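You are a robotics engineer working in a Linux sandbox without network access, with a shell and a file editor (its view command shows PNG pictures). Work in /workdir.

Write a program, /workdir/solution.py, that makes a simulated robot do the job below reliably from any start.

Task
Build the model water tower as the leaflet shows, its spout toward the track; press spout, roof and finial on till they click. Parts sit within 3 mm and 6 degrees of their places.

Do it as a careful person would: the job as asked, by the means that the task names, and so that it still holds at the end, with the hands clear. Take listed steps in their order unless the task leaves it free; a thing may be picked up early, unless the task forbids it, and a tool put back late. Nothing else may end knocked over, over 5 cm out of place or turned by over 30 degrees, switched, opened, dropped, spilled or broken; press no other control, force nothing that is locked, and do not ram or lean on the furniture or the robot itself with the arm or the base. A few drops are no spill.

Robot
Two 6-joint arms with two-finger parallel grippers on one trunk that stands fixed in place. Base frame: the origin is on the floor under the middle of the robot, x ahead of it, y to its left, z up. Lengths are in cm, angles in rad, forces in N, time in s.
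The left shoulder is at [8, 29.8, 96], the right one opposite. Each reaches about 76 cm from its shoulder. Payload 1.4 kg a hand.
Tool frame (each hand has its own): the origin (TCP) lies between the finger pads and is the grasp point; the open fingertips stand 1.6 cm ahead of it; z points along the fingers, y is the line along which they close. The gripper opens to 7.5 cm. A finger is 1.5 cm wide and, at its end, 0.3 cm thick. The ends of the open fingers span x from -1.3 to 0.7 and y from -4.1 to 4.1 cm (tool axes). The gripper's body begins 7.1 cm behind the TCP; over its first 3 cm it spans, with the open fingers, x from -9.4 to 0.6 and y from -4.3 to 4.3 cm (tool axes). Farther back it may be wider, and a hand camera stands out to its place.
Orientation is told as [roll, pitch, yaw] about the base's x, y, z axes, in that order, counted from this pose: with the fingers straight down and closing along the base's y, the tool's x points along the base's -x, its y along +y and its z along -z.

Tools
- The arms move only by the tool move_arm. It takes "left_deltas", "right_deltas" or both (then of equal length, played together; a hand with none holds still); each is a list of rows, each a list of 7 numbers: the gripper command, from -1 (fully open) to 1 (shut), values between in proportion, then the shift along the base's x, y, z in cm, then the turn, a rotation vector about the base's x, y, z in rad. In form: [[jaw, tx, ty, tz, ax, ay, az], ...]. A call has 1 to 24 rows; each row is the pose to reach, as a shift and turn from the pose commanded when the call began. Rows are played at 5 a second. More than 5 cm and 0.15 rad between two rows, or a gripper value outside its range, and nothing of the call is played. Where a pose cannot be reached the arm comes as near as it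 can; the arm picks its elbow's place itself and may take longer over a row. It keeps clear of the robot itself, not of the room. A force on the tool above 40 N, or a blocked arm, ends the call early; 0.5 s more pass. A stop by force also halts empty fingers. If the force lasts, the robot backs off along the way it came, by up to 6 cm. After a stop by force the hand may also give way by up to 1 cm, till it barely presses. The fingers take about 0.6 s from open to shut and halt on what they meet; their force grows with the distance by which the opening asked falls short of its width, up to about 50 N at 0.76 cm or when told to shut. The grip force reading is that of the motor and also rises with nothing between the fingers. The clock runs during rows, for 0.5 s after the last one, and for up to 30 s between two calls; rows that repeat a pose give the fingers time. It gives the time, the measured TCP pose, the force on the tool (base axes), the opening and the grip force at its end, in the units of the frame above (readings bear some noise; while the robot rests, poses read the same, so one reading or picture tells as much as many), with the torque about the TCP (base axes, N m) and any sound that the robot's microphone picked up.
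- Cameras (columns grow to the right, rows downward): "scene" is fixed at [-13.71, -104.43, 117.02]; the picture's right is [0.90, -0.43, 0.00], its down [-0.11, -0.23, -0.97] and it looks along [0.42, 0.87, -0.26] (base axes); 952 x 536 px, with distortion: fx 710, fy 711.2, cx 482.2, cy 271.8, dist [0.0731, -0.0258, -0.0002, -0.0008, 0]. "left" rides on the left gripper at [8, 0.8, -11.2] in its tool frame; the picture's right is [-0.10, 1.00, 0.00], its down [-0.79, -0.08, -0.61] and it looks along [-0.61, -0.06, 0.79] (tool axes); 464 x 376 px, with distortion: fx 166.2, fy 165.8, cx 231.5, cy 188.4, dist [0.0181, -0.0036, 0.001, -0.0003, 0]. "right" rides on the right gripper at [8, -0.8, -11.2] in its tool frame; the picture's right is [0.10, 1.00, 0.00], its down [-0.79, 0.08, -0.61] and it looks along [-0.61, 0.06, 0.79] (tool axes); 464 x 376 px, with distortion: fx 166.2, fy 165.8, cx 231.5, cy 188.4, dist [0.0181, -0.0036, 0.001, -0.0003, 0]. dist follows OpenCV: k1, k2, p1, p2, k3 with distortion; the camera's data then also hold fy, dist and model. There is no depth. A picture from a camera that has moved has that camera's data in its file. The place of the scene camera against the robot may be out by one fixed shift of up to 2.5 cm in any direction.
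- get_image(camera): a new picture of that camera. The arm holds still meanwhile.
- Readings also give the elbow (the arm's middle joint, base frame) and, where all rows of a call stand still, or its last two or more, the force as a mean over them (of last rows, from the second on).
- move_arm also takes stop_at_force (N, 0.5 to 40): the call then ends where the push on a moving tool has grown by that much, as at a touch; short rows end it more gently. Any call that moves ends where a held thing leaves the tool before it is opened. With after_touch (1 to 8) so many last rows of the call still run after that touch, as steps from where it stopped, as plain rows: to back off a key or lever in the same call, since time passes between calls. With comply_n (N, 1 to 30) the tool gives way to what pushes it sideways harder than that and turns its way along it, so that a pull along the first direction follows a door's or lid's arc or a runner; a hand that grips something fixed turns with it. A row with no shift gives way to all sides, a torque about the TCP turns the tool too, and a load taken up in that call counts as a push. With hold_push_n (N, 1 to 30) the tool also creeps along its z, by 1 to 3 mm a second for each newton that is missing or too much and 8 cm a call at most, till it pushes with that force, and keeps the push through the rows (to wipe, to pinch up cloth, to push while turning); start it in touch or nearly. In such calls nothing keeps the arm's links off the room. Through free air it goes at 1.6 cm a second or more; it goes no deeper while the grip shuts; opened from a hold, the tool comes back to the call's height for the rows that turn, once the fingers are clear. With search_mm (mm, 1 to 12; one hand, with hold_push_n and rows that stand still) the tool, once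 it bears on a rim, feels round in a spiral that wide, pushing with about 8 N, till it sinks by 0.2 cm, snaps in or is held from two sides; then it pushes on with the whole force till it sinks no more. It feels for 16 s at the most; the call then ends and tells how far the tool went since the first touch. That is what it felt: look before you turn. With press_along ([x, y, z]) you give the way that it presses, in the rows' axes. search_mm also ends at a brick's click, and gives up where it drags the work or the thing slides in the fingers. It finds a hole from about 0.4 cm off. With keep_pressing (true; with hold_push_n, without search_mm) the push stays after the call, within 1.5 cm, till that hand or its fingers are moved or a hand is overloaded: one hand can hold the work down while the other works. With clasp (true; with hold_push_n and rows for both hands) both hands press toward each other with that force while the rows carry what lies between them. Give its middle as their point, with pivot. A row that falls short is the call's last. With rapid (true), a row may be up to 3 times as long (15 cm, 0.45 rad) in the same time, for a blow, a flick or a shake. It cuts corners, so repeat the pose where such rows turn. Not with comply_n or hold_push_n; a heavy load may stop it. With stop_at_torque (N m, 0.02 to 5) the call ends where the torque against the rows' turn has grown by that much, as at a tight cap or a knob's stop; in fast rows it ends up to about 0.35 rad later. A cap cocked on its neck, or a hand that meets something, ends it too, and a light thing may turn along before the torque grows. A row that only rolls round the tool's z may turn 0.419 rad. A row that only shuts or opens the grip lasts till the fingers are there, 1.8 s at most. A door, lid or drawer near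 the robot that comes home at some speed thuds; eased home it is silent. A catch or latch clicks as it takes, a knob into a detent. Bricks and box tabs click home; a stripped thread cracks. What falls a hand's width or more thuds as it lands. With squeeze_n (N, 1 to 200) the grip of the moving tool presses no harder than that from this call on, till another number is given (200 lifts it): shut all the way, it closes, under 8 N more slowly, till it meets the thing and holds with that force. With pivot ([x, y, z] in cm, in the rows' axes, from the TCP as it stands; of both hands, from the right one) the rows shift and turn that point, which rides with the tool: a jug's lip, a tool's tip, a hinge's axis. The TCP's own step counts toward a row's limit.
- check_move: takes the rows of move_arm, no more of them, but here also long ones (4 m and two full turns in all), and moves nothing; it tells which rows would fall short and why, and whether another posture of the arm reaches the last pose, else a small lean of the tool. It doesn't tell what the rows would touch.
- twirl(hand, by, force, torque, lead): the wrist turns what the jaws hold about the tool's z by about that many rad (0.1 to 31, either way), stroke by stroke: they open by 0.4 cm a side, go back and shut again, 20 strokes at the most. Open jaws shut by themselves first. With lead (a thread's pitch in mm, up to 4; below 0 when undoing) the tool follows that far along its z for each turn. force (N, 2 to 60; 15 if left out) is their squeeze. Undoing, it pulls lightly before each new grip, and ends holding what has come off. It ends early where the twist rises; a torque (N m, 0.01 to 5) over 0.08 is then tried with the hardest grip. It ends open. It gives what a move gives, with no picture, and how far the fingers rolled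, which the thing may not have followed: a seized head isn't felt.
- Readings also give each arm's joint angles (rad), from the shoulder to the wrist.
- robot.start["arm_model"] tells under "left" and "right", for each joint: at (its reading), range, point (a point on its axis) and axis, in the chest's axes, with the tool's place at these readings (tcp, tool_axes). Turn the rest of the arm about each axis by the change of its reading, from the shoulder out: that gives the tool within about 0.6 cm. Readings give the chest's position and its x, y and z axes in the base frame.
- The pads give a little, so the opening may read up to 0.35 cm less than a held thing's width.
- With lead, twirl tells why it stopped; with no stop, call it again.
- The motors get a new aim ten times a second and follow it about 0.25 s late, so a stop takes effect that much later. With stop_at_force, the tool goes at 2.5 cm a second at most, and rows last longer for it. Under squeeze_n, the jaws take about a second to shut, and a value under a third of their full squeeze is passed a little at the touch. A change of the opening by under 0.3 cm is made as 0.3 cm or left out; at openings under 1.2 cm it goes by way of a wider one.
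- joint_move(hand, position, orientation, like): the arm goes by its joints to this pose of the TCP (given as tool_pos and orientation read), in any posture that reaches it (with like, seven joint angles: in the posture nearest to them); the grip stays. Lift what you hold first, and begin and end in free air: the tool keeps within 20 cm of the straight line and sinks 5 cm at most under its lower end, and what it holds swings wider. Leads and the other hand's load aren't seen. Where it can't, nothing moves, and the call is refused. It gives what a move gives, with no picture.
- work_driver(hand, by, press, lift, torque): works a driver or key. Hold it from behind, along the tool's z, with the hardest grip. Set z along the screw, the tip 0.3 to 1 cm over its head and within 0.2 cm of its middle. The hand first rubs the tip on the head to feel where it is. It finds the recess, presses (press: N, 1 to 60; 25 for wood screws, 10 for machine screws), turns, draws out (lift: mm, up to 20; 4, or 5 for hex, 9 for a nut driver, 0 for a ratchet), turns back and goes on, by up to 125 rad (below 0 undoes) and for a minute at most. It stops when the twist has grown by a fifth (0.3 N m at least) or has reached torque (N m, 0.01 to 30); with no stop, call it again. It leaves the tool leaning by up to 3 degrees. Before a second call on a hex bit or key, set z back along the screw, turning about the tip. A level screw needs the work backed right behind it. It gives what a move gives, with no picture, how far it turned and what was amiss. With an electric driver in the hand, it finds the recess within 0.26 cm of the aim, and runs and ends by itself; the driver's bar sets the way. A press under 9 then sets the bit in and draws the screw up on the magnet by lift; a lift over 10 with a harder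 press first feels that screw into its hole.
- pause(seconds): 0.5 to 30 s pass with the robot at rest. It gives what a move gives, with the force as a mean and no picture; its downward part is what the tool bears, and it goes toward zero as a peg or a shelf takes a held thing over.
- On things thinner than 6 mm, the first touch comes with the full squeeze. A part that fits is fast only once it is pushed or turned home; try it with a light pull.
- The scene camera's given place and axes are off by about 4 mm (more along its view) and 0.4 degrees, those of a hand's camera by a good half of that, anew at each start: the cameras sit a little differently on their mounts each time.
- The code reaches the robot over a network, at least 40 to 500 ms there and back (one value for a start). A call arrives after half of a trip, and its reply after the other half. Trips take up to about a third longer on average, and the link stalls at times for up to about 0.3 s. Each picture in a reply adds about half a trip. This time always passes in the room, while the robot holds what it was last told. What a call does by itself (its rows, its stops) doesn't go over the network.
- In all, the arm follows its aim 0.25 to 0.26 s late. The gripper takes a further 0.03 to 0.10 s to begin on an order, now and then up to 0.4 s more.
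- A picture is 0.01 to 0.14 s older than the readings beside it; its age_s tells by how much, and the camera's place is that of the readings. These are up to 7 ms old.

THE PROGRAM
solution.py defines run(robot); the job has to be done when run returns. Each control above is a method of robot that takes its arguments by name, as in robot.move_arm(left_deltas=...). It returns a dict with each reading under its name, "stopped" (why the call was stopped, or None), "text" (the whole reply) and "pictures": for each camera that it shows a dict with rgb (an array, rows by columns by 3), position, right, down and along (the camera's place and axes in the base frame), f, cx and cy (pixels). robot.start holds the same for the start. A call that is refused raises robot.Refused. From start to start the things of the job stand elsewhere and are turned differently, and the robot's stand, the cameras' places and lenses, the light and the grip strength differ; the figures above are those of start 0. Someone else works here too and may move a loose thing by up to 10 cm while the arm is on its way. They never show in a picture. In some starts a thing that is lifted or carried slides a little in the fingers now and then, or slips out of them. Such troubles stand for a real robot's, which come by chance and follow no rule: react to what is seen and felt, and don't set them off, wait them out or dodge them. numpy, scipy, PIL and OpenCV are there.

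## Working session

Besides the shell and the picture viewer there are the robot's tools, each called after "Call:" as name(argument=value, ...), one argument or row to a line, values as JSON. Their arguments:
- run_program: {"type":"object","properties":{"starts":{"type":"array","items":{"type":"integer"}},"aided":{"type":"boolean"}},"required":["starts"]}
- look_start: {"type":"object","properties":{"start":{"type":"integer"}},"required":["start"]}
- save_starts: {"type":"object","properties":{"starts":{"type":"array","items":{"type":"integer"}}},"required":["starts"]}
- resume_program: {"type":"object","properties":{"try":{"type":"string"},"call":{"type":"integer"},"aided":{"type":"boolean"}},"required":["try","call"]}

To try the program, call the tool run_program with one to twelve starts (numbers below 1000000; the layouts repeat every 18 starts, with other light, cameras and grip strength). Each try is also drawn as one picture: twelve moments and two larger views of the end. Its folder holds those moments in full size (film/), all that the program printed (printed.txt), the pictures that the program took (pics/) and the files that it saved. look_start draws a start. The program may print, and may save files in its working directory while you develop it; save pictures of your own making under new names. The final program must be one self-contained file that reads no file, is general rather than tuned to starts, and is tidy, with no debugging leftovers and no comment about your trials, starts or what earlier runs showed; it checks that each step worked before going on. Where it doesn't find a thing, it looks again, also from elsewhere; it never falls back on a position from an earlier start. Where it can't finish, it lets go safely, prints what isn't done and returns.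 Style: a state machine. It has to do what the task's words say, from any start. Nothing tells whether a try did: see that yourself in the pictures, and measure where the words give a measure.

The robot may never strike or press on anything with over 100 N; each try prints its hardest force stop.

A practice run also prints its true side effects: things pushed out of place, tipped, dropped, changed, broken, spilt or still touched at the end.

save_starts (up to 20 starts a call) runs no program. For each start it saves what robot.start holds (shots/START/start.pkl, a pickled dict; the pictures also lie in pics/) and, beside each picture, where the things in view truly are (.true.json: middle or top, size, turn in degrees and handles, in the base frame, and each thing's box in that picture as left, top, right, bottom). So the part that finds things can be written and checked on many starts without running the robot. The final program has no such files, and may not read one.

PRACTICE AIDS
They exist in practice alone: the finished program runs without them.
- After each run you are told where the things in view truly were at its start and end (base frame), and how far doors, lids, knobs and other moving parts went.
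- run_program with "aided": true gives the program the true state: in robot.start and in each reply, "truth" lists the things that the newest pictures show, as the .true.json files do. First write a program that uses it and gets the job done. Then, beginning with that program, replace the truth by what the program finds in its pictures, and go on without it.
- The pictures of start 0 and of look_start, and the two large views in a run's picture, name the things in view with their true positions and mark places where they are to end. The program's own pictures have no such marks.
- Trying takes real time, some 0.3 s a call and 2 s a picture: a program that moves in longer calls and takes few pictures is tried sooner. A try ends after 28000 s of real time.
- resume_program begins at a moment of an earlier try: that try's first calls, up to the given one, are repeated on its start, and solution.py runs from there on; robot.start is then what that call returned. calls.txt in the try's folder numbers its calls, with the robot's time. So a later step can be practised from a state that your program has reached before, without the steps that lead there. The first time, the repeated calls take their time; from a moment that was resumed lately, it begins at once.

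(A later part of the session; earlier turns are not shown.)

```bash
cd /workdir; ls; wc -l src/* dev/*.py; cat src/head.txt; cat dev/build.py
```

```text
dev
m.png
m1.png
m2.png
m3.png
m_casing.png
m_finial.png
m_roof.png
m_spout.png
pics
runs
shots
solution.py
src
src_bak1
src_bak2
src_bak3
start0
tmp
tt.py
      0 src/__pycache__
    192 src/a_geom.py
    177 src/b_shape.py
    240 src/c_view.py
    197 src/d_parts.py
    384 src/e_world.py
    257 src/f_move.py
    214 src/g_grasp.py
    285 src/h_find.py
      7 src/head.txt
    293 src/i_hands.py
    236 src/k_job.py
     82 dev/ba.py
     19 dev/build.py
     13 dev/crops.py
    103 dev/dbg.py
     53 dev/ex.py
     86 dev/harness.py
     40 dev/mock.py
      9 dev/ov.py
     97 dev/pparts.py
     17 dev/rect.py
     52 dev/replay.py
     13 dev/sh.py
     13 dev/sheet.py
     18 dev/steps.py
      7 dev/sv.py
     17 dev/t1.py
     14 dev/t10.py
     13 dev/t11.py
     34 dev/t12.py
     21 dev/t13.py
     16 dev/t14.py
     16 dev/t15.py
     12 dev/t16.py
     10 dev/t17.py
      9 dev/t18.py
     15 dev/t19.py
     14 dev/t2.py
     14 dev/t20.py
     13 dev/t21.py
     28 dev/t22.py
     15 dev/t23.py
     29 dev/t24.py
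     22 dev/t25.py
     31 dev/t26.py
     28 dev/t27.py
     14 dev/t28.py
     13 dev/t29.py
     13 dev/t3.py
      7 dev/t30.py
     21 dev/t31.py
     14 dev/t4.py
     11 dev/t40.py
      6 dev/t41.py
     42 dev/t5.py
      8 dev/t6.py
      9 dev/t7.py
     14 dev/t8.py
     36 dev/t9.py
     16 dev/tk.py
     15 dev/vw.py
   3714 total
"""Builds the model water tower with two arms, guided by the cameras on the hands.

The readings of the arms are some millimetres off, far more than the joints of the kit allow. So the program keeps
shape models of all parts, fits their edges to each picture, and feeds the fits to one Kalman filter that estimates
the poses of the parts together with the errors of both arms. A state machine (Builder, at the end) goes through
the leaflet's steps: find the part, plan the grips, take it, fit it, press it home, check it, recover if need be.
"""
"""python dev/build.py [final | RUN@CALL] [stop=N] : writes solution.py"""
import sys,glob,re
args=sys.argv[1:]; final='final' in args
imports,body=set(),[]
for f in sorted(glob.glob('/workdir/src/[a-z]_*.py')):
    out=[]
    for line in open(f).read().split('\n'):
        if re.match(r'from [a-z]_\w+ import \*',line): continue
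        if re.match(r'(import|from) \w',line): imports.add(line); continue
        if line.endswith('#DBG') and final: continue
        out.append(line)
    body.append('\n'.join(out).strip('\n'))
std=sorted((i for i in imports if not re.search('cv2|numpy|scipy',i)),key=lambda i:(i.startswith('from'),i)); third=sorted(imports-set(std),key=lambda i:(i.startswith('from'),i))
text=open('/workdir/src/head.txt').read()+'\n'.join(std)+'\n\n'+'\n'.join(third)+'\n\n'+'\n\n\n'.join(body)+'\n'
if not final:
    res=next((a for a in args if '@' in a),None); stop=next((int(a[5:]) for a in args if a.startswith('stop=')),0)
    if res: r,c=res.split('@'); res=glob.glob('/workdir/runs/%s*'%r)[0]+'/ck%04d.pkl'%int(c)
    text+='\nRESUME=%r\nSTOP=%r\n'%(res,stop)+open('/workdir/dev/dbg.py').read()
open(next((a[4:] for a in args if a.startswith('out=')),'/workdir/solution.py'),'w').write(text)wc: src/__pycache__: Is a directory
```

```bash
cd /workdir; for f in src/a_*.py src/b_*.py; do echo "#### $f"; cat $f; done
```

```text
#### src/a_geom.py
import math

import cv2
import numpy as np

# ----------------------------------------------------------------------------
# Rigid motions (4 x 4 matrices, cm and rad)
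# ----------------------------------------------------------------------------
X, Y, Z = np.eye(3)
HAND_DOWN = np.diag([-1.0, 1.0, -1.0])


def unit(v):
    v = np.asarray(v, float)
    return v / np.maximum(np.linalg.norm(v, axis=-1, keepdims=True), 1e-12)


def norm(v):
    return float(np.linalg.norm(v))


def wrap(a):
    return (a + np.pi) % (2 * np.pi) - np.pi


def rot(v):
    return cv2.Rodrigues(np.asarray(v, float))[0]


def rotvec(R):
    w = 0.5 * np.array([R[2, 1] - R[1, 2], R[0, 2] - R[2, 0], R[1, 0] - R[0, 1]])
    s, c = norm(w), 0.5 * (R[0, 0] + R[1, 1] + R[2, 2] - 1)
    if s > 1e-4:
        return w * (math.atan2(s, c) / s)
    return w if c > 0 else cv2.Rodrigues(np.array(R))[0].ravel()


def pose(R=None, p=(0, 0, 0)):
    T = np.eye(4)
    if R is not None:
        T[:3, :3] = R
    T[:3, 3] = p
    return T


def inv(T):
    return pose(T[:3, :3].T, -T[:3, :3].T @ T[:3, 3])


def apply(T, pts):
    return np.asarray(pts, float) @ T[:3, :3].T + T[:3, 3]


def shifted(T, d):
    return pose(T[:3, :3], T[:3, 3] + d)


def nudged(T, d):
    """T shifted by d[:3] and turned about its own origin by d[3:], both in the parent's axes."""
    return pose(rot(d[3:6]) @ T[:3, :3], T[:3, 3] + d[:3])


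def gap(A, B):
    """The nudge that takes A to B."""
    return np.r_[B[:3, 3] - A[:3, 3], rotvec(B[:3, :3] @ A[:3, :3].T)]


def carry(r):
    """The matrix that turns a nudge about some point into the same nudge about that point plus r."""
    A = np.eye(6)
    A[:3, 3:] = [[0, r[2], -r[1]], [-r[2], 0, r[0]], [r[1], -r[0], 0]]
    return A


def turned(R):
    """The matrix that carries a nudge from the axes R into their parent's."""
    return np.kron(np.eye(2), R)


def spread(shift, turn):
    """The covariance of a nudge with these standard deviations (one number, or one for each axis)."""
    return np.diag(np.r_[np.broadcast_to(shift, 3), np.broadcast_to(turn, 3)] ** 2.0)


def between(A, B, s):
    return nudged(A, s * gap(A, B))


def yaw_of(T):
    return math.atan2(T[1, 0], T[0, 0])


def angle(a, b):
    return math.acos(float(np.clip(unit(a) @ unit(b), -1, 1)))


def turn_onto(a, b):
    """The shortest rotation that takes direction a to direction b."""
    axis = np.cross(unit(a), unit(b))
    if norm(axis) < 1e-9:
        axis = np.cross(a, X if abs(unit(a)[0]) < 0.9 else Y)
    return rot(unit(axis) * angle(a, b))


def tool_axes(closing, fingers):
    y, z = unit(closing), unit(fingers)
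    return np.column_stack([np.cross(y, z), y, z])


def from_rpy(rpy):
    return rot(Z * rpy[2]) @ rot(Y * rpy[1]) @ rot(X * rpy[0]) @ HAND_DOWN


def to_rpy(R):
    M = R @ HAND_DOWN
    return [math.atan2(M[2, 1], M[2, 2]), -math.asin(float(np.clip(M[2, 0], -1, 1))),
            math.atan2(M[1, 0], M[0, 0])]


# ----------------------------------------------------------------------------
# Arm kinematics: base turn, three parallel pitch joints, wrist yaw, wrist roll
# ----------------------------------------------------------------------------
REAL_JOINTS = [0, 1, 3, 4, 5, 6]


class Kinematics:
    def __init__(self, model, chest):
        self.at = np.array(model["at"])[REAL_JOINTS]
        self.limits = np.array(model["range"])[REAL_JOINTS]
        self.points = apply(chest, np.array(model["point"])[REAL_JOINTS])
        self.axes = unit(np.array(model["axis"])[REAL_JOINTS] @ chest[:3, :3].T)
        u, _, vt = np.linalg.svd(np.array(model["tool_axes"]).T)
        self.tool = chest @ pose(u @ vt, model["tcp"])
        p, a = self.points, self.axes
        wrist = p[5] + a[5] * ((p[4] - p[5]) @ a[5])
        self.wrist_in_tool = apply(inv(self.tool), wrist)
        out = unit(np.cross(a[1], Z))
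        self.azimuth = math.atan2(out[1], out[0])
        flat = [np.array([(v - p[0]) @ out, v[2]]) for v in (p[1], p[2], p[3], wrist)]
        self.shoulder = flat[0]
        self.lengths = [norm(flat[i + 1] - flat[i]) for i in range(3)]
        self.slopes = [math.atan2(*(flat[i + 1] - flat[i])[::-1]) for i in range(3)]
        self.turn_sense = np.sign(a[0, 2])
        hand = unit(wrist - p[3])
        self.yaw_sense = np.sign(a[4] @ np.cross(hand, a[1]))
        along = a[5] * np.sign(a[5] @ self.tool[:3, 2])
        self.roll_sense = np.sign(a[5] @ along)
        self.yaw_at = math.asin(along @ a[1])
        across = self.tool[:3, :3].T @ np.cross(hand, a[1])
        self.roll_at = math.atan2(across[1], across[0])

    def chain(self, q):
        """The joints' points and axes, and the tool's pose, at the joint angles q."""
        T = np.eye(4)
        points, axes = np.zeros((6, 3)), np.zeros((6, 3))
        for i in range(6):
            points[i], axes[i] = apply(T, self.points[i]), T[:3, :3] @ self.axes[i]
            R = rot(self.axes[i] * (q[i] - self.at[i]))
            T = T @ pose(R, self.points[i] - R @ self.points[i])
        return points, axes, T @ self.tool

    def forward(self, q):
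        return self.chain(q)[2]

    def inverse(self, T):
        """The joint angles for the tool pose (or poses) T with the elbow up; NaN beyond reach."""
        R = T[..., :3, :3]
        w, along = R @ self.wrist_in_tool + T[..., :3, 3], R[..., 2]
        dx, dy = w[..., 0] - self.points[0, 0], w[..., 1] - self.points[0, 1]
        azimuth = np.arctan2(dy, dx)
        ca, sa = np.cos(azimuth), np.sin(azimuth)
        slope = np.arctan2(along[..., 2], along[..., 0] * ca + along[..., 1] * sa)
        slope = slope - 2 * np.pi * (slope > np.pi / 2)
        cs, ss = np.cos(slope), np.sin(slope)
        a, b, c = self.lengths
        r, h = np.hypot(dx, dy) - c * cs - self.shoulder[0], w[..., 2] - c * ss - self.shoulder[1]
        d = np.hypot(r, h)
        d = np.where((abs(a - b) + 5 < d) & (d < a + b), d, np.nan)
        upper = np.arctan2(h, r) + np.arccos((a * a + d * d - b * b) / (2 * a * d))
        fore = upper - np.arccos((d * d - a * a - b * b) / (2 * a * b))
        pitch = [self.slopes[0] - upper, self.slopes[1] - fore, self.slopes[2] - slope]
        across = np.einsum("...i,...ij->...j", np.stack([-ss * ca, -ss * sa, cs], -1), R)
        yaw = np.arcsin(np.clip(along[..., 1] * ca - along[..., 0] * sa, -1, 1))
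        roll = np.arctan2(across[..., 1], across[..., 0])
        return wrap(self.at + np.stack([self.turn_sense * (azimuth - self.azimuth), pitch[0], pitch[1] - pitch[0],
                                        pitch[2] - pitch[1], self.yaw_sense * (yaw - self.yaw_at),
                                        -self.roll_sense * (roll - self.roll_at)], -1))

    def slack(self, q):
        """How far (rad) the joints keep from their limits and from a stretched elbow or a folded wrist."""
        room = np.minimum(q - self.limits[:, 0], self.limits[:, 1] - q)
        return np.nan_to_num((room - [0, 0, 0.25, 0, 0.2, 0]).min(-1), nan=-1.0)
#### src/b_shape.py
from a_geom import *
from scipy.spatial import ConvexHull

# ----------------------------------------------------------------------------
# Shapes: unions of convex solids, with the edges that a camera can see
# ----------------------------------------------------------------------------
SIDES = 16


def ring(r, z, n=SIDES):
    a = np.arange(n) * 2 * np.pi / n
    return np.column_stack([r * np.cos(a), r * np.sin(a), np.full(n, float(z))])


def corners(lo, hi):
    return np.array([[x, y, z] for x in (lo[0], hi[0]) for y in (lo[1], hi[1]) for z in (lo[2], hi[2])], float)


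class Shape:
    def __init__(self, step):
        self.step = step
        self.faces, self.colours, self.hulls, self.flanks = [], [], [], []
        self.points, self.tangents, self.weights = [np.zeros((0, 3))], [np.zeros((0, 3))], [np.zeros(0)]

    def line(self, a, b, weight=1.0):
        n = max(1, round(norm(b - a) / self.step))
        margin = min(0.1, 0.12 / norm(b - a))
        s = margin + (1 - 2 * margin) * (np.arange(n) + 0.5) / n
        self.points.append(a + np.outer(s, b - a))
        self.tangents.append(np.tile(unit(b - a), (n, 1)))
        self.weights.append(np.full(n, weight))

    def circle(self, r, z, T, weight=1.0):
        p = ring(r, z, max(8, round(2 * np.pi * r / self.step)))
        self.points.append(apply(T, p))
        self.tangents.append(unit(np.cross(Z, p)) @ T[:3, :3].T)
        self.weights.append(np.full(len(p), weight))

    def solid(self, vertices, colour, weight=1.0):
        hull = ConvexHull(vertices)
        planes = hull.equations
        self.faces.append(planes[np.unique(planes.round(3) + 0.0, axis=0, return_index=True)[1]])
        self.colours.append(colour)
        self.hulls.append(np.asarray(vertices, float)[hull.vertices])
        for i, others in enumerate(hull.neighbors if weight else []):
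            for j in others[others > i]:
                if planes[i, :3] @ planes[j, :3] < 0.95:
                    self.line(*hull.points[np.intersect1d(hull.simplices[i], hull.simplices[j])], weight)
        return self

    def box(self, x, y, z, colour, weight=1.0):
        """A box; each span is a pair, or a width about zero."""
        spans = [s if np.ndim(s) else (-s / 2, s / 2) for s in (x, y, z)]
        return self.solid(corners(*zip(*spans)), colour, weight)

    def lathe(self, profile, colour, T=np.eye(4), weight=1.0, rims=True):
        """A convex body of revolution about T's z axis from (radius, height) pairs."""
        self.solid(apply(T, np.vstack([ring(r, z) for r, z in profile])), colour, 0)
        if weight:
            self.flanks += [(T, a, b, weight) for a, b in zip(profile, profile[1:])]
            for r, z in profile:
                if rims and r > 0.15:
                    self.circle(r, z, T, weight)
        return self

    def rod(self, a, b, r, colour, weight=1.0):
        a, b = np.array(a, float), np.array(b, float)
        return self.lathe([(r, 0), (r, norm(b - a))], colour, pose(turn_onto(Z, b - a), a), weight, False)

    def patch(self, outline, colour, weight=1.0):
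        """A level area of another colour: a print, or the dark mouth of a pocket."""
        outline = np.array(outline, float)
        self.solid(np.vstack([outline + 0.004 * Z, outline - 0.02 * Z]), colour, 0)
        for a, b in zip(outline, np.roll(outline, 1, axis=0)):
            self.line(a, b, weight)
        return self

    def pocket(self, x, y, z, wide, long, colour, weight=1.0):
        return self.patch([[x + i * wide / 2, y + j * long / 2, z] for i, j in ((-1, -1), (1, -1), (1, 1), (-1, 1))],
                          colour, weight)

    def bore(self, x, y, z, r, colour, weight=1.0):
        T = pose(None, [x, y, z])
        self.solid(apply(T, np.vstack([ring(r, -0.004), ring(r, 0.004)])), colour, 0)
        self.circle(r, 0, T, weight)
        return self

    def done(self):
        self.points, self.tangents = np.vstack(self.points), np.vstack(self.tangents)
        self.weights = np.concatenate(self.weights)
        self.planes = np.vstack(self.faces)
        self.owner = np.repeat(np.arange(len(self.faces)), [len(f) for f in self.faces])
        self.first = np.searchsorted(self.owner, np.arange(len(self.faces)))
        self.colours = np.array(self.colours, float)
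        self.vertices = np.vstack(self.hulls)
        self.low, self.high = self.vertices.min(0), self.vertices.max(0)
        self.centre = (self.low + self.high) / 2
        self.radius = float(np.linalg.norm(self.vertices - self.centre, axis=1).max())
        return self

    def skin(self, spacing):
        """Points spread over the surface about that far apart, the corners among them."""
        points = [self.vertices]
        for vertices in self.hulls:
            for a, b, c in vertices[ConvexHull(vertices).simplices]:
                n = math.ceil(2 * max(norm(b - a), norm(c - a), norm(c - b)) / spacing)
                i, j = np.nonzero(np.add.outer(np.arange(n + 1), np.arange(n + 1)) <= n)
                points.append(a + np.outer(i / n, b - a) + np.outer(j / n, c - a))
        points = np.vstack(points)
        points = points[self.distance(np.eye(4), points) > -0.03]
        return points[np.unique(np.floor(points / spacing), axis=0, return_index=True)[1]]

    def speckle(self, count):
        """About that many points on the outer surface, each with its normal (as long as its area) and colour."""
        rng, hulls = np.random.default_rng(0), [ConvexHull(vertices) for vertices in self.hulls]
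        shares, rows = np.sqrt([hull.area for hull in hulls]), []
        for hull, colour, share in zip(hulls, self.colours, shares / shares.sum()):
            a, b, c = hull.points[hull.simplices].transpose(1, 0, 2)
            areas, n = np.linalg.norm(np.cross(b - a, c - a), axis=1), 4 + round(count * share)
            face = np.searchsorted(np.cumsum(areas) / areas.sum(), (np.arange(8 * n) + 0.5) / (8 * n))
            u, v = np.sort(rng.random((2, 8 * n, 1)), 0)
            points, normals = u * a[face] + (v - u) * b[face] + (1 - v) * c[face], hull.equations[face, :3]
            outer = np.flatnonzero(self.distance(np.eye(4), points + 0.002 * normals) > 0)
            marks, far = np.hstack([points, 0.3 * normals])[outer], np.full(len(outer), np.inf)
            for _ in range(math.ceil(len(outer) / 8)):
                i = far.argmax()
                far = np.minimum(far, np.linalg.norm(marks - marks[i], axis=1))
                rows.append(np.r_[points[outer[i]], normals[outer[i]] * hull.area / n, colour])
        return np.hsplit(np.array(rows), 3)

    def outline(self, eye):
        """Edge points, their tangents and weights, with the flanks of round solids as seen from eye."""
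        points, tangents, weights = [self.points], [self.tangents], [self.weights]
        for T, (r0, z0), (r1, z1), weight in self.flanks:
            e = (eye - T[:3, 3]) @ T[:3, :3]
            c = (r0 + (r1 - r0) * (e[2] - z0) / (z1 - z0)) / max(math.hypot(e[0], e[1]), 1e-6)
            if abs(c) < 0.97:
                n = max(1, round(math.hypot(z1 - z0, r1 - r0) / self.step))
                for side in (-1, 1):
                    phi = math.atan2(e[1], e[0]) + side * math.acos(c)
                    a, b = (apply(T, [r * math.cos(phi), r * math.sin(phi), z]) for r, z in ((r0, z0), (r1, z1)))
                    points.append(a + np.outer((np.arange(n) + 0.5) / n, b - a))
                    tangents.append(np.tile(unit(b - a), (n, 1)))
                    weights.append(np.full(n, weight))
        return np.vstack(points), np.vstack(tangents), np.concatenate(weights)

    def cast(self, T, eye, rays, grow=0.0):
        """Where unit rays from eye first meet the shape at the pose T: distance, colour and normal."""
        depth, colour, normal = np.full(len(rays), np.inf), np.zeros((len(rays), 3)), np.zeros((len(rays), 3))
        to = apply(T, self.centre) - eye
        ahead, reach = rays @ to, self.radius + 2 * grow
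        near = np.flatnonzero((to @ to - ahead ** 2 < reach ** 2) & (ahead > -reach))
        if len(near):
            normals = self.planes[:, :3] @ T[:3, :3].T
            height = normals @ (eye - T[:3, 3]) + self.planes[:, 3] - grow
            slope = (normals @ rays[near].T).astype(np.float32)
            slope[np.abs(slope) < 1e-7] = 1e-7
            t = -height[:, None].astype(np.float32) / slope
            enter = np.where(slope < 0, t, -np.inf)
            t_in = np.maximum.reduceat(enter, self.first)
            t_out = np.minimum.reduceat(np.where(slope > 0, t, np.inf), self.first)
            t_in[(t_in > t_out) | (t_in < 0)] = np.inf
            which = t_in.argmin(0)
            depth[near], colour[near] = t_in.min(0), self.colours[which]
            normal[near] = normals[np.where(self.owner[:, None] == which, enter, -np.inf).argmax(0)]
        return depth, colour, normal

    def distance(self, T, points):
        """A lower bound of each point's distance from the shape at the pose T; below zero inside."""
        local = (points - T[:3, 3]) @ T[:3, :3]
        d = np.linalg.norm(np.maximum(np.maximum(self.low - local, local - self.high), 0), axis=1)
        near = np.flatnonzero(d < 2 + 0.3 * self.radius)
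        if len(near):
            height = self.planes[:, :3] @ local[near].T + self.planes[:, 3:]
            inner = np.maximum.reduceat(height, self.first).min(0)
            d[near] = np.where(d[near] > 0, np.maximum(d[near], inner), inner)
        return d
```

```bash
cd /workdir; for f in src/c_*.py src/d_*.py; do echo "#### $f"; cat $f; done
```

```text
#### src/c_view.py
from b_shape import *
from scipy.spatial.distance import cdist

# ----------------------------------------------------------------------------
# Pictures, and the fit of a shape's edges to them
# ----------------------------------------------------------------------------
TABLE_Z = 72.0
TABLE_GREY = np.array([150.0, 150.0, 150.0])


def lookup(image, uv, how=cv2.INTER_LINEAR):
    flat = uv.reshape(-1, 2).astype(np.float32)
    grid = np.pad(flat, ((0, -len(flat) % 256 or 256), (0, 0))).reshape(-1, 256, 2)
    out = cv2.remap(image, grid, None, how, borderMode=cv2.BORDER_REPLICATE)
    return out.reshape((-1,) + image.shape[2:])[:len(flat)].reshape(uv.shape[:-1] + image.shape[2:])


class View:
    """One picture with its lens. T is the camera's pose; its axes are right, down and along."""

    def __init__(self, picture):
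        self.rgb = np.asarray(picture["rgb"], np.float32)[..., :3]
        self.size = np.array(self.rgb.shape[1::-1])
        self.focal = np.array([picture["f"], picture.get("fy", picture["f"])], float)
        self.middle = np.array([picture["cx"], picture["cy"]], float) - 0.45
        self.dist = np.array(picture.get("dist", np.zeros(5)), float)
        u, _, vt = np.linalg.svd(np.column_stack([picture[k] for k in ("right", "down", "along")]))
        self.T = pose(u @ vt, picture["position"])
        self.smooth = cv2.GaussianBlur(self.rgb, (0, 0), 0.5)
        self.du = cv2.Scharr(self.smooth, -1, 1, 0) / 32
        self.dv = cv2.Scharr(self.smooth, -1, 0, 1) / 32
        self.grain = max(0.35, 1.1 * float(np.median(np.abs(self.du.mean(2)))))

    def bend(self, xy):
        k1, k2, p1, p2, k3 = self.dist
        x, y = xy[..., 0], xy[..., 1]
        r2 = np.minimum(x * x + y * y, 5.0)
        k = 1 + r2 * (k1 + r2 * (k2 + r2 * k3))
        return np.stack([x * k + 2 * p1 * x * y + p2 * (r2 + 2 * x * x),
                         y * k + 2 * p2 * x * y + p1 * (r2 + 2 * y * y)], -1)

    def project(self, points):
        c = (points - self.T[:3, 3]) @ self.T[:3, :3]
        depth = np.maximum(c[..., 2:], 0.05)
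        return self.bend(np.clip(c[..., :2] / depth, -9, 9)) * self.focal + self.middle

    def rays(self, uv):
        goal = (np.asarray(uv, float) - self.middle) / self.focal
        xy = goal.copy()
        for _ in range(4):
            xy += goal - self.bend(xy)
        return unit(np.concatenate([xy, np.ones(xy.shape[:-1] + (1,))], -1)) @ self.T[:3, :3].T

    def on_level(self, uv, z):
        rays = self.rays(uv)
        return self.T[:3, 3] + rays * ((z - self.T[2, 3]) / np.minimum(rays[..., 2:], -1e-3))

    def inside(self, uv, border=3):
        return ((uv > border) & (uv < self.size - 1 - border)).all(-1)

    def pixel_rates(self, points, normals):
        """How many pixels each point's picture moves along its 2-D normal for a shift of 1 cm."""
        uv = self.project(points)
        return np.stack([((self.project(points + 0.01 * a) - uv) * normals).sum(-1) for a in (X, Y, Z)], -1) / 0.01


def cast_scene(scene, eye, rays):
    """The first hit of each ray among (shape, pose) pairs, the table or the walls."""
    down = rays[:, 2] < -0.25
    depth = np.where(down, (TABLE_Z - 0.6 - eye[2]) / np.minimum(rays[:, 2], -0.25), 500.0)
    colour = np.where(down[:, None], TABLE_GREY, np.nan)
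    normal = np.tile(Z, (len(rays), 1))
    for shape, T in scene:
        d, c, n = shape.cast(T, eye, rays)
        first = d < depth
        depth[first], colour[first], normal[first] = d[first], c[first], n[first]
    return depth, colour, normal


def shaded(colour, normal):
    return colour * (0.5 + 0.5 * np.maximum(normal[:, 2:], -0.3))


class Edges:
    """The edges of a shape that a view should show, with the step in colour expected across each.
    Their weights are low for creases that hardly show, and are shared among edges that crowd in the picture."""

    def __init__(self, view, shape, T, scene=(), blockers=()):
        eye = view.T[:3, 3]
        local, tangents, weights = shape.outline(apply(inv(T), eye))
        points = apply(T, local)
        uv = view.project(points)
        along = (view.project(points + 0.02 * tangents @ T[:3, :3].T) - uv) / 0.02
        reach = np.linalg.norm(points - eye, axis=1)
        keep = view.inside(uv) & (np.linalg.norm(along, axis=1) > 0.2 * view.focal[0] / reach)
        keep &= (reach > 2.5) & (weights > 0)
        rays, slack = unit(points - eye), 0.06 + 0.004 * reach
        keep[keep] = shape.cast(T, eye, rays[keep])[0] > (reach - slack)[keep]
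        for other, place in scene:
            keep[keep] = other.cast(place, eye, rays[keep])[0] > (reach - slack - 0.1)[keep]
        for other, place, grow in blockers:
            keep[keep] = other.cast(place, eye, rays[keep], grow)[0] > (reach - slack - 1.6 * grow)[keep]
        normals = unit(along[keep] @ [[0, 1], [-1, 0]])
        everything = [(shape, T)] + list(scene) + [b[:2] for b in blockers]
        sides = np.vstack([uv[keep] + 0.7 * normals, uv[keep] - 0.7 * normals])
        depth, colour, facing = cast_scene(everything, eye, view.rays(sides))
        n = len(normals)
        lit = shaded(colour, facing)
        step, level = lit[:n] - lit[n:], (lit[:n] + lit[n:]).mean(1) / 2
        same = (colour[:n] == colour[n:]).all(1)
        crease = (facing[:n] * facing[n:]).sum(1) < 0.8
        real = ~same | crease | (np.abs(depth[:n] - depth[n:]) > 1.0)
        strength = np.nan_to_num(np.linalg.norm(step, axis=1) / (1.73 * level), nan=0.2)
        self.sure = (np.clip((strength - 0.2) / 0.25, 0, 1) * np.where(same, 0.8, 1.0))[real]
        self.bold = np.minimum(0.2 + 2 * strength, 1)[real]
        self.step = unit(np.nan_to_num(step))[real]
        hue = np.nan_to_num(unit(colour[:n]) - unit(colour[n:]))[real]
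        self.hue = unit(hue) * np.clip(np.linalg.norm(hue, axis=1, keepdims=True) / 0.12 - 0.3, 0, 1)
        self.view, self.local, self.uv, self.normals = view, local[keep][real], uv[keep][real], normals[real]
        faint = np.clip((level / 120) ** 2, 0.15, 1) * (0.15 + 1.2 * np.minimum(strength, 0.3))
        weights = (weights[keep] * np.where(same, faint, 1.0))[real]
        self.weights = weights ** 2 / (np.exp(-0.5 * cdist(self.uv, self.uv, "sqeuclidean")) @ weights)

    def rates(self, T, about):
        """How many pixels each edge moves along its normal for a nudge of the pose T about a point."""
        points = apply(T, self.local)
        rates = self.view.pixel_rates(points, self.normals)
        return np.hstack([rates, np.cross(points - about, rates)])

    def promise(self, T, about):
        """The information on such a nudge that the edges are likely to give."""
        rates = self.rates(T, about)
        return (rates.T * self.weights * self.bold) @ rates

    def response(self, uv):
        """How much the picture looks like each edge at the pixels uv (edge by candidate by 2), in grey levels."""
        view, n = self.view, self.normals[:, None]
        du, dv = lookup(view.du, uv, cv2.INTER_CUBIC), lookup(view.dv, uv, cv2.INTER_CUBIC)
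        across = du * n[..., :1] + dv * n[..., 1:]
        askew = np.linalg.norm(dv * n[..., :1] - du * n[..., 1:], axis=-1)
        size = np.linalg.norm(across, axis=-1)
        signed = (across * self.step[:, None]).sum(-1)
        tone = unit(lookup(view.smooth, uv))
        tint = ((across - tone * (across * tone).sum(-1, keepdims=True)) * self.hue[:, None]).sum(-1)
        sure = self.sure[:, None]
        value = sure * np.maximum(signed, 0.15 * size) + (1 - sure) * size + 1.5 * tint
        return np.maximum(value, 0) * size ** 2 / (size ** 2 + 2 * askew ** 2 + 1e-6) / 1.73

    def peaks(self, T, span):
        """The response's summits along each edge's normal, at half pixels within the span:
        their offsets (to a fraction of a pixel) and how clear each is (0 to 1)."""
        offsets = np.arange(-span - 0.5, span + 0.6, 0.5)
        where = self.view.project(apply(T, self.local))[:, None] + offsets[:, None] * self.normals[:, None]
        response = self.response(where) * self.view.inside(where, 1)
        left, mid, right = response[:, :-2], response[:, 1:-1], response[:, 2:]
        top = (mid >= left) & (mid > right)
        fine = offsets[1:-1] + 0.25 * (left - right) / np.minimum(left + right - 2 * mid, -1e-6) * top
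        clear = mid ** 2 / (mid ** 2 + (3.0 * self.view.grain + 1.0) ** 2)
        return fine, top * clear * (mid / (response.max(1, keepdims=True) + 1e-6)) ** 0.25


def search_pose(outlines, T, cov, rng, tries=1500):
    """The pose within the spread cov at which the edges of these views agree best with their pictures,
    found by sampling and narrowing."""
    root = np.linalg.cholesky(cov + 1e-12 * np.eye(6))
    rates = np.vstack([edges.rates(T, T[:3, 3]) for edges in outlines]) @ root
    blur = float(np.percentile(np.linalg.norm(rates, axis=1), 80)) if len(rates) > 7 else 0
    if blur < 0.7:
        return T
    span = min(30, math.ceil(3 * blur + 2))
    clear = np.vstack([edges.peaks(T, span)[1] for edges in outlines]).astype(np.float32)
    weights = np.concatenate([edges.weights for edges in outlines])
    pick = np.argsort(-weights * rng.uniform(0.3, 1, len(weights)))[:250]
    clear, rates, weights = clear[pick], rates[pick], weights[pick] / weights[pick].sum()
    rows, best = np.arange(len(pick))[:, None], rng.normal(size=(tries, 6)) * 1.2
    best[0] = 0
    width = max(0.7, blur / 4)
    while True:
        reach = int(4 * width) + 1
        kernel = np.exp(-0.5 * (np.arange(-reach, reach + 1) / (2 * width)) ** 2)
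        padded = np.pad(clear, ((0, 0), (reach, reach)))
        table = np.max([k * padded[:, i:i + clear.shape[1]] for i, k in enumerate(kernel)], axis=0)
        table = np.pad(table - table.mean(1, keepdims=True), ((0, 0), (1, 1)))
        step = np.linalg.cholesky(np.linalg.inv(np.eye(6) * 2 + (rates.T * weights) @ rates * 3 / width ** 2))
        for _ in range(3):
            index = np.clip(np.rint((rates @ best.T + span) * 2).astype(int) + 1, 0, table.shape[1] - 1)
            score = weights @ table[rows, index] - 0.004 * (best ** 2).sum(1)
            elite = best[np.argsort(-score)[:tries // 12]]
            best = np.vstack([elite] + [elite + rng.normal(size=elite.shape) @ step.T for _ in range(7)])
        if width <= 0.7:
            return nudged(T, root @ best[0])
        width = max(0.7, width / 1.8)


class Fit:
    """A shape's pose fitted to one view, given the pose prior with the spread cov.
    A hint is a pose and a spread about it, to which the search is confined.

    info and pull give the picture's own evidence about a nudge d of T: 0.5 d' info d - pull' d is its cost.
    count is the weight of the edges in sight, match the share of it that was found,
    surprise the squared distance of T from the prior in standard deviations.
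    """

    def __init__(self, view, shape, prior, cov, scene, blockers, rng, hint=None):
        self.T, self.match, self.count, self.surprise = hint[0] if hint else prior, 0.0, 0.0, 0.0
        edges = Edges(view, shape, self.T, scene, blockers)
        hold = np.linalg.inv(cov + 1e-12 * np.eye(6))
        self.T = search_pose([edges], self.T, np.linalg.inv(hold + np.linalg.inv(hint[1])) if hint else cov, rng)
        for widths in ((1.5, 1.0), (0.8, 0.6, 0.5, 0.5)):
            if len(edges.uv) and np.abs(view.project(apply(self.T, edges.local)) - edges.uv).max() > 0.7:
                edges = Edges(view, shape, self.T, scene, blockers)
            if len(edges.uv) < 8:
                return
            (fine, clear), rates = edges.peaks(self.T, 3.5), edges.rates(self.T, self.T[:3, 3])
            rows, d, away = np.arange(len(fine)), np.zeros(6), gap(prior, self.T)
            for width in np.repeat(widths, 2):
                trust = clear / (1 + ((fine - (rates @ d)[:, None]) / width) ** 2 / 2) ** 2
                chosen = trust.argmax(1)
                found, w = fine[rows, chosen], trust[rows, chosen] * edges.weights / 0.4 ** 2
                self.info = (rates.T * w) @ rates
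                d = np.linalg.solve(self.info + hold, rates.T @ (w * found) - hold @ away)
            self.T, self.pull = nudged(self.T, d), rates.T @ (w * (found - rates @ d))
        self.edges, self.trust = edges, trust[rows, chosen]
        self.count = float(edges.weights.sum())
        self.match = float(edges.weights @ self.trust) / self.count
        self.surprise = float(gap(prior, self.T) @ hold @ gap(prior, self.T))

    @property
    def good(self):
        return self.count > 6 and self.match > 0.4 and self.surprise < 40

    @property
    def worth(self):
        """How much the picture speaks for the fit, beyond what edges are met by chance."""
        return self.count * (self.match - 0.3) - 0.25 * self.surprise


def overall(fits):
    """The share of the edges in sight that all these fits found."""
    return sum(fit.count * fit.match for fit in fits) / (sum(fit.count for fit in fits) + 1e-6)
#### src/d_parts.py
from c_view import *
from functools import lru_cache

# ----------------------------------------------------------------------------
# The kit. A part's frame has its origin under its middle and z up as it is built in;
# the footing's lies on its top under the tower, with the track toward -y.
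# ----------------------------------------------------------------------------
CONCRETE, SHADOW, BALLAST = (207, 196, 178), (70, 65, 57), (125, 114, 100)
BOARD, PINE, BROWN = (170, 134, 96), (222, 188, 139), (116, 90, 73)
CREAM, DECK, RED, DARK_RED = (250, 236, 195), (164, 141, 114), (178, 84, 68), (51, 21, 17)
SLATE, WHITE, BLACK, STEEL = (119, 119, 122), (250, 243, 228), (80, 76, 74), (195, 188, 178)


def at(x=0.0, y=0.0, z=0.0, yaw=0.0):
    return pose(rot(Z * yaw), [x, y, z])


def footing_shape():
    s = Shape(0.3).box(15.0, (-9.8, 6.2), (-1.97, 0), CONCRETE)
    s.pocket(0, -7.62, 0, 14.9, 4.24, BALLAST, 0).line(np.array([-7.4, -5.5, 0]), np.array([7.4, -5.5, 0]))
    for y, wide, long in ((-2.1, 5.26, 0.86), (2.1, 5.26, 0.86), (0, 2.06, 2.06), (3.7, 2.06, 0.86)):
        s.pocket(0, y, 0, wide, long, SHADOW)
    return s.done()


def trestle_rack_shape():
    s = Shape(0.6).box(19.0, 22.0, (0, 0.6), BOARD)
    return s.box((-8.5, -0.5), 18.0, (0.6, 1.6), PINE).box((3, 8), (3, 7), (0.6, 1.6), PINE).done()


def tank_rack_shape():
    s = Shape(0.6).box(19.0, 22.0, (0, 0.6), BOARD)
    for y in (-8.5, -3.0):
        s.box((-7.8, -3.2), (y - 0.3, y + 0.3), (0.6, 1.6), PINE)
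    return s.lathe([(0.25, 0.6), (0.25, 1.5)], STEEL, at(1.9, -3.9), 0).done()


def leaflet_shape():
    sheet = [[x, y, z] for x in (-21, 21) for y, z in ((0, 0.15), (0.25, 0), (17.0, 26.5), (17.25, 26.35))]
    return Shape(1.0).solid(np.array(sheet), WHITE).done()


def casing_shape():
    return Shape(0.25).box(2.0, 2.0, (0, 6.9), CREAM).done()


def bent_shape():
    s = Shape(0.25).box(5.2, 0.8, (0, 1.25), BROWN).box(5.2, 0.8, (6.33, 6.93), BROWN)
    s.box(0.54, 0.8, (1.25, 6.33), BROWN)
    for side in (-1, 1):
        s.box((2.1 * side - 0.27, 2.1 * side + 0.27), 0.8, (1.25, 6.33), BROWN)
        s.lathe([(0.19, 6.93), (0.19, 7.55)], BROWN, at(2.0 * side))
        s.rod([2.1 * side, 0, 1.25], [-2.1 * side, 0, 6.4], 0.1, BROWN, 0)
    return s.done()


def platform_shape():
    s = Shape(0.25).box(5.8, (-4.6, 3.1), (0, 0.78), DECK).lathe([(0.5, 0.78), (0.5, 1.5)], DECK)
    s.box(0.44, (-4.12, -3.68), (0.78, 1.65), BLACK)
    for x, y in ((-2, -2.1), (-2, 2.1), (2, -2.1), (2, 2.1)):
        s.bore(x, y, 0.78, 0.25, SHADOW)
    return s.done()


def spout_shape():
    s = Shape(0.2).box(1.15, 1.15, (0, 3.0), BLACK)
    s.rod([0, -0.5, 1.31], [0, -3.09, 2.95], 0.21, STEEL)
    return s.rod([0, -3.09, 2.95], [0, -3.5, 2.5], 0.21, STEEL).done()


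def tank_shape():
    return Shape(0.25).lathe([(2.8, 0), (2.8, 4.96)], RED).bore(0, 0, 4.96, 2.49, DARK_RED).done()


def roof_shape():
    s = Shape(0.25).lathe([(2.4, 0), (2.4, 0.7)], SLATE).lathe([(2.95, 0.7), (2.95, 1.48), (0.35, 3.04)], SLATE)
    return s.lathe([(0.3, 3.04), (0.3, 3.5)], SLATE).done()


def finial_shape():
    s = Shape(0.15).lathe([(0.65, 0), (0.65, 1.22)], WHITE)
    return s.lathe([(0.23, 1.22), (0.44, 1.8), (0.05, 2.36)], WHITE, rims=False).done()


def ladder_shape():
    s = Shape(0.3).box(2.0, 0.8, (0, 1.0), WHITE)
    for side in (-1, 1):
        s.box((0.72 * side - 0.125, 0.72 * side + 0.125), 0.3, (1.0, 12.8), WHITE)
    return s.done()


def resting_poses(shape, twins):
    """The poses in which a shape can lie on level ground with its middle over the origin,
    each with the tilt that it takes to tip it over; the steadiest first."""
    hull, middle = ConvexHull(shape.vertices), shape.skin(shape.radius / 10).mean(0)
    found = []
    for plane in hull.equations:
        down = plane[:3]
        if all(max(twin[:3, :3] @ down @ -T[2, :3] for twin in twins) < 0.985 for T, _ in found):
            R = turn_onto(down, -Z)
            points = (shape.vertices - middle) @ R.T
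            height = -points[:, 2].min()
            foot = ConvexHull(points[points[:, 2] < 0.02 - height, :2])
            margin = math.atan2(-foot.equations[:, 2].max(), height)
            if margin > 0.04:
                found.append((pose(R, height * Z - R @ middle), margin))
    return sorted(found, key=lambda rest: -rest[1])


class Part:
    """A kind of thing: its shape, the turns about z that leave it the same, and where it can be pinched.

    A pinch is a point, the axis along which the fingers close, the width there and a cost.
    """

    def __init__(self, name, shape, folds=1, pinches=(), faces_robot=False):
        self.name, self.shape, self.pinches, self.faces_robot = name, shape, pinches, faces_robot
        self.round = folds > 4
        self.twins = [at(yaw=2 * np.pi * i / folds) for i in range(folds)]
        self.skin = shape.skin(min(0.6, shape.radius / 4) if pinches else 5)
        self.rests = resting_poses(shape, self.twins) if pinches else [(at(z=-shape.low[2]), 1.0)]
        self.speckles = shape.speckle(120 if pinches else 500)

    def alike(self, A, B):
        """Whether it lies about the same way at both poses."""
        turn = min(norm(gap(A, B @ twin)[3:]) for twin in self.twins)
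        return turn < 0.3 and norm(apply(A - B, self.shape.centre)) < 0.2 * self.shape.radius + 0.2


ROUND = 24
FOOTING = Part("footing", footing_shape())
TRESTLE_RACK = Part("trestle rack", trestle_rack_shape(), faces_robot=True)
TANK_RACK = Part("tank rack", tank_rack_shape(), faces_robot=True)
LEAFLET = Part("leaflet", leaflet_shape(), faces_robot=True)
CASING = Part("frost casing", casing_shape(), 4,
              [((0, 0, z), axis, 2.0, cost) for z, cost in ((5.7, 0), (3.9, 0.5)) for axis in (X, Y)])
BENT = Part("bent", bent_shape(), 2, [((0, 0, 6.6), X, 5.2, 0), ((0, 0, 6.45), Y, 0.8, 0.3), ((0, 0, 4.0), X, 4.74, 0.6)])
PLATFORM = Part("platform", platform_shape(), 1,
                [((0, y, 0.5), X, 5.8, cost) for y, cost in ((-0.6, 0), (0.9, 0.3), (-2.0, 0.3))]
                + [((0, 0, 1.25), rot(Z * turn) @ X, 1.0, 1.0) for turn in np.arange(6) * np.pi / 6])
SPOUT = Part("spout", spout_shape(), 1, [((0, 0, 2.3), X, 1.15, 0), ((0, 0, 2.55), Y, 1.15, 0.3), ((0, 0, 1.5), Z, 3.0, 0.5)])
TANK = Part("tank", tank_shape(), ROUND, [((0, 0, 3.8), X, 5.6, 0), ((0, 0, 2.48), Z, 4.96, 2.0)])
ROOF = Part("roof", roof_shape(), ROUND, [((0, 0, 1.15), X, 5.9, 0)])
FINIAL = Part("finial", finial_shape(), ROUND,
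              [((0, 0, 0.8), X, 1.3, 0), ((0, 0, 1.8), X, 0.88, 2.5), ((0, 0, 1.18), Z, 2.36, 2.5)])
LADDER = Part("ladder", ladder_shape(), 2, [((0, 0, z), X, 1.7, cost) for z, cost in ((12.2, 0), (9.0, 0.1), (5.0, 0.3))]
              + [((0.6, 0, z), Y, 0.3, 1.0) for z in (12.2, 9.5, 5.0)])

# ----------------------------------------------------------------------------
# The gripper, in the tool's frame
# ----------------------------------------------------------------------------
OPEN = 7.5
GRIPPER_GREY = (64, 64, 66)
FINGER_SECTIONS = [(1.51, -0.56, 0.0, 0.26), (-1.14, -2.78, 0.04, 0.735), (-2.85, -4.65, 0.15, 1.45),
                   (-4.6, -9.3, 0.3, 3.2), (-6.0, -9.3, 0.3, 3.2)]  # z, back x, inner y, outer y


def add_finger(shape, side, width):
    cuts = [np.array([[x, side * (width / 2 + y), z] for y in (inner, outer) for x in (0.62, back)])
            for z, back, inner, outer in FINGER_SECTIONS]
    for a, b in zip(cuts, cuts[1:]):
        shape.solid(np.vstack([a, b]), GRIPPER_GREY, 0)
    for a, b in zip(cuts[:2], cuts[1:3]):
        shape.line(a[1], b[1])
        shape.line(a[2], b[2])
    shape.line(cuts[0][0], cuts[0][1])
    shape.line(cuts[0][0], cuts[0][2])
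    return shape


def add_palm(shape):
    shape.box((-9.4, 0.7), 8.8, (-8.2, -4.7), GRIPPER_GREY, 0)
    return shape.lathe([(2.8, -20), (2.8, -8.2)], GRIPPER_GREY, at(-4.4), 0)


def add_camera(shape):
    return shape.box((-2, 8), 1.6, (-12.2, -11.2), GRIPPER_GREY, 0).box((7.6, 9.9), 3.2, (-12.9, -10.6), GRIPPER_GREY, 0)


@lru_cache(maxsize=200)
def hand_shape(width, camera=False):
    shape = add_palm(add_finger(add_finger(Shape(0.25), 1, width), -1, width))
    return (add_camera(shape) if camera else shape).done()


def hand_skin():
    """Points on the shut gripper, the side (-1, 0, 1) that each moves to as it opens, and a radius for each."""
    finger = add_finger(Shape(1), 1, 0).done()
    fine, coarse = finger.skin(0.45), finger.skin(1.5)
    one = np.vstack([fine[fine[:, 2] > -1.5], coarse[coarse[:, 2] <= -1.5]])
    palm = add_camera(add_palm(Shape(1))).done().skin(2.2)
    points = np.vstack([one, one * [1, -1, 1], palm])
    sides = np.repeat([1, -1, 0], [len(one), len(one), len(palm)])
    return points, sides, np.interp(-points[:, 2], [-1.5, 1.5, 5, 10], [0.05, 0.1, 0.4, 0.6])


HAND_POINTS, HAND_SIDES, HAND_RADII = hand_skin()
```

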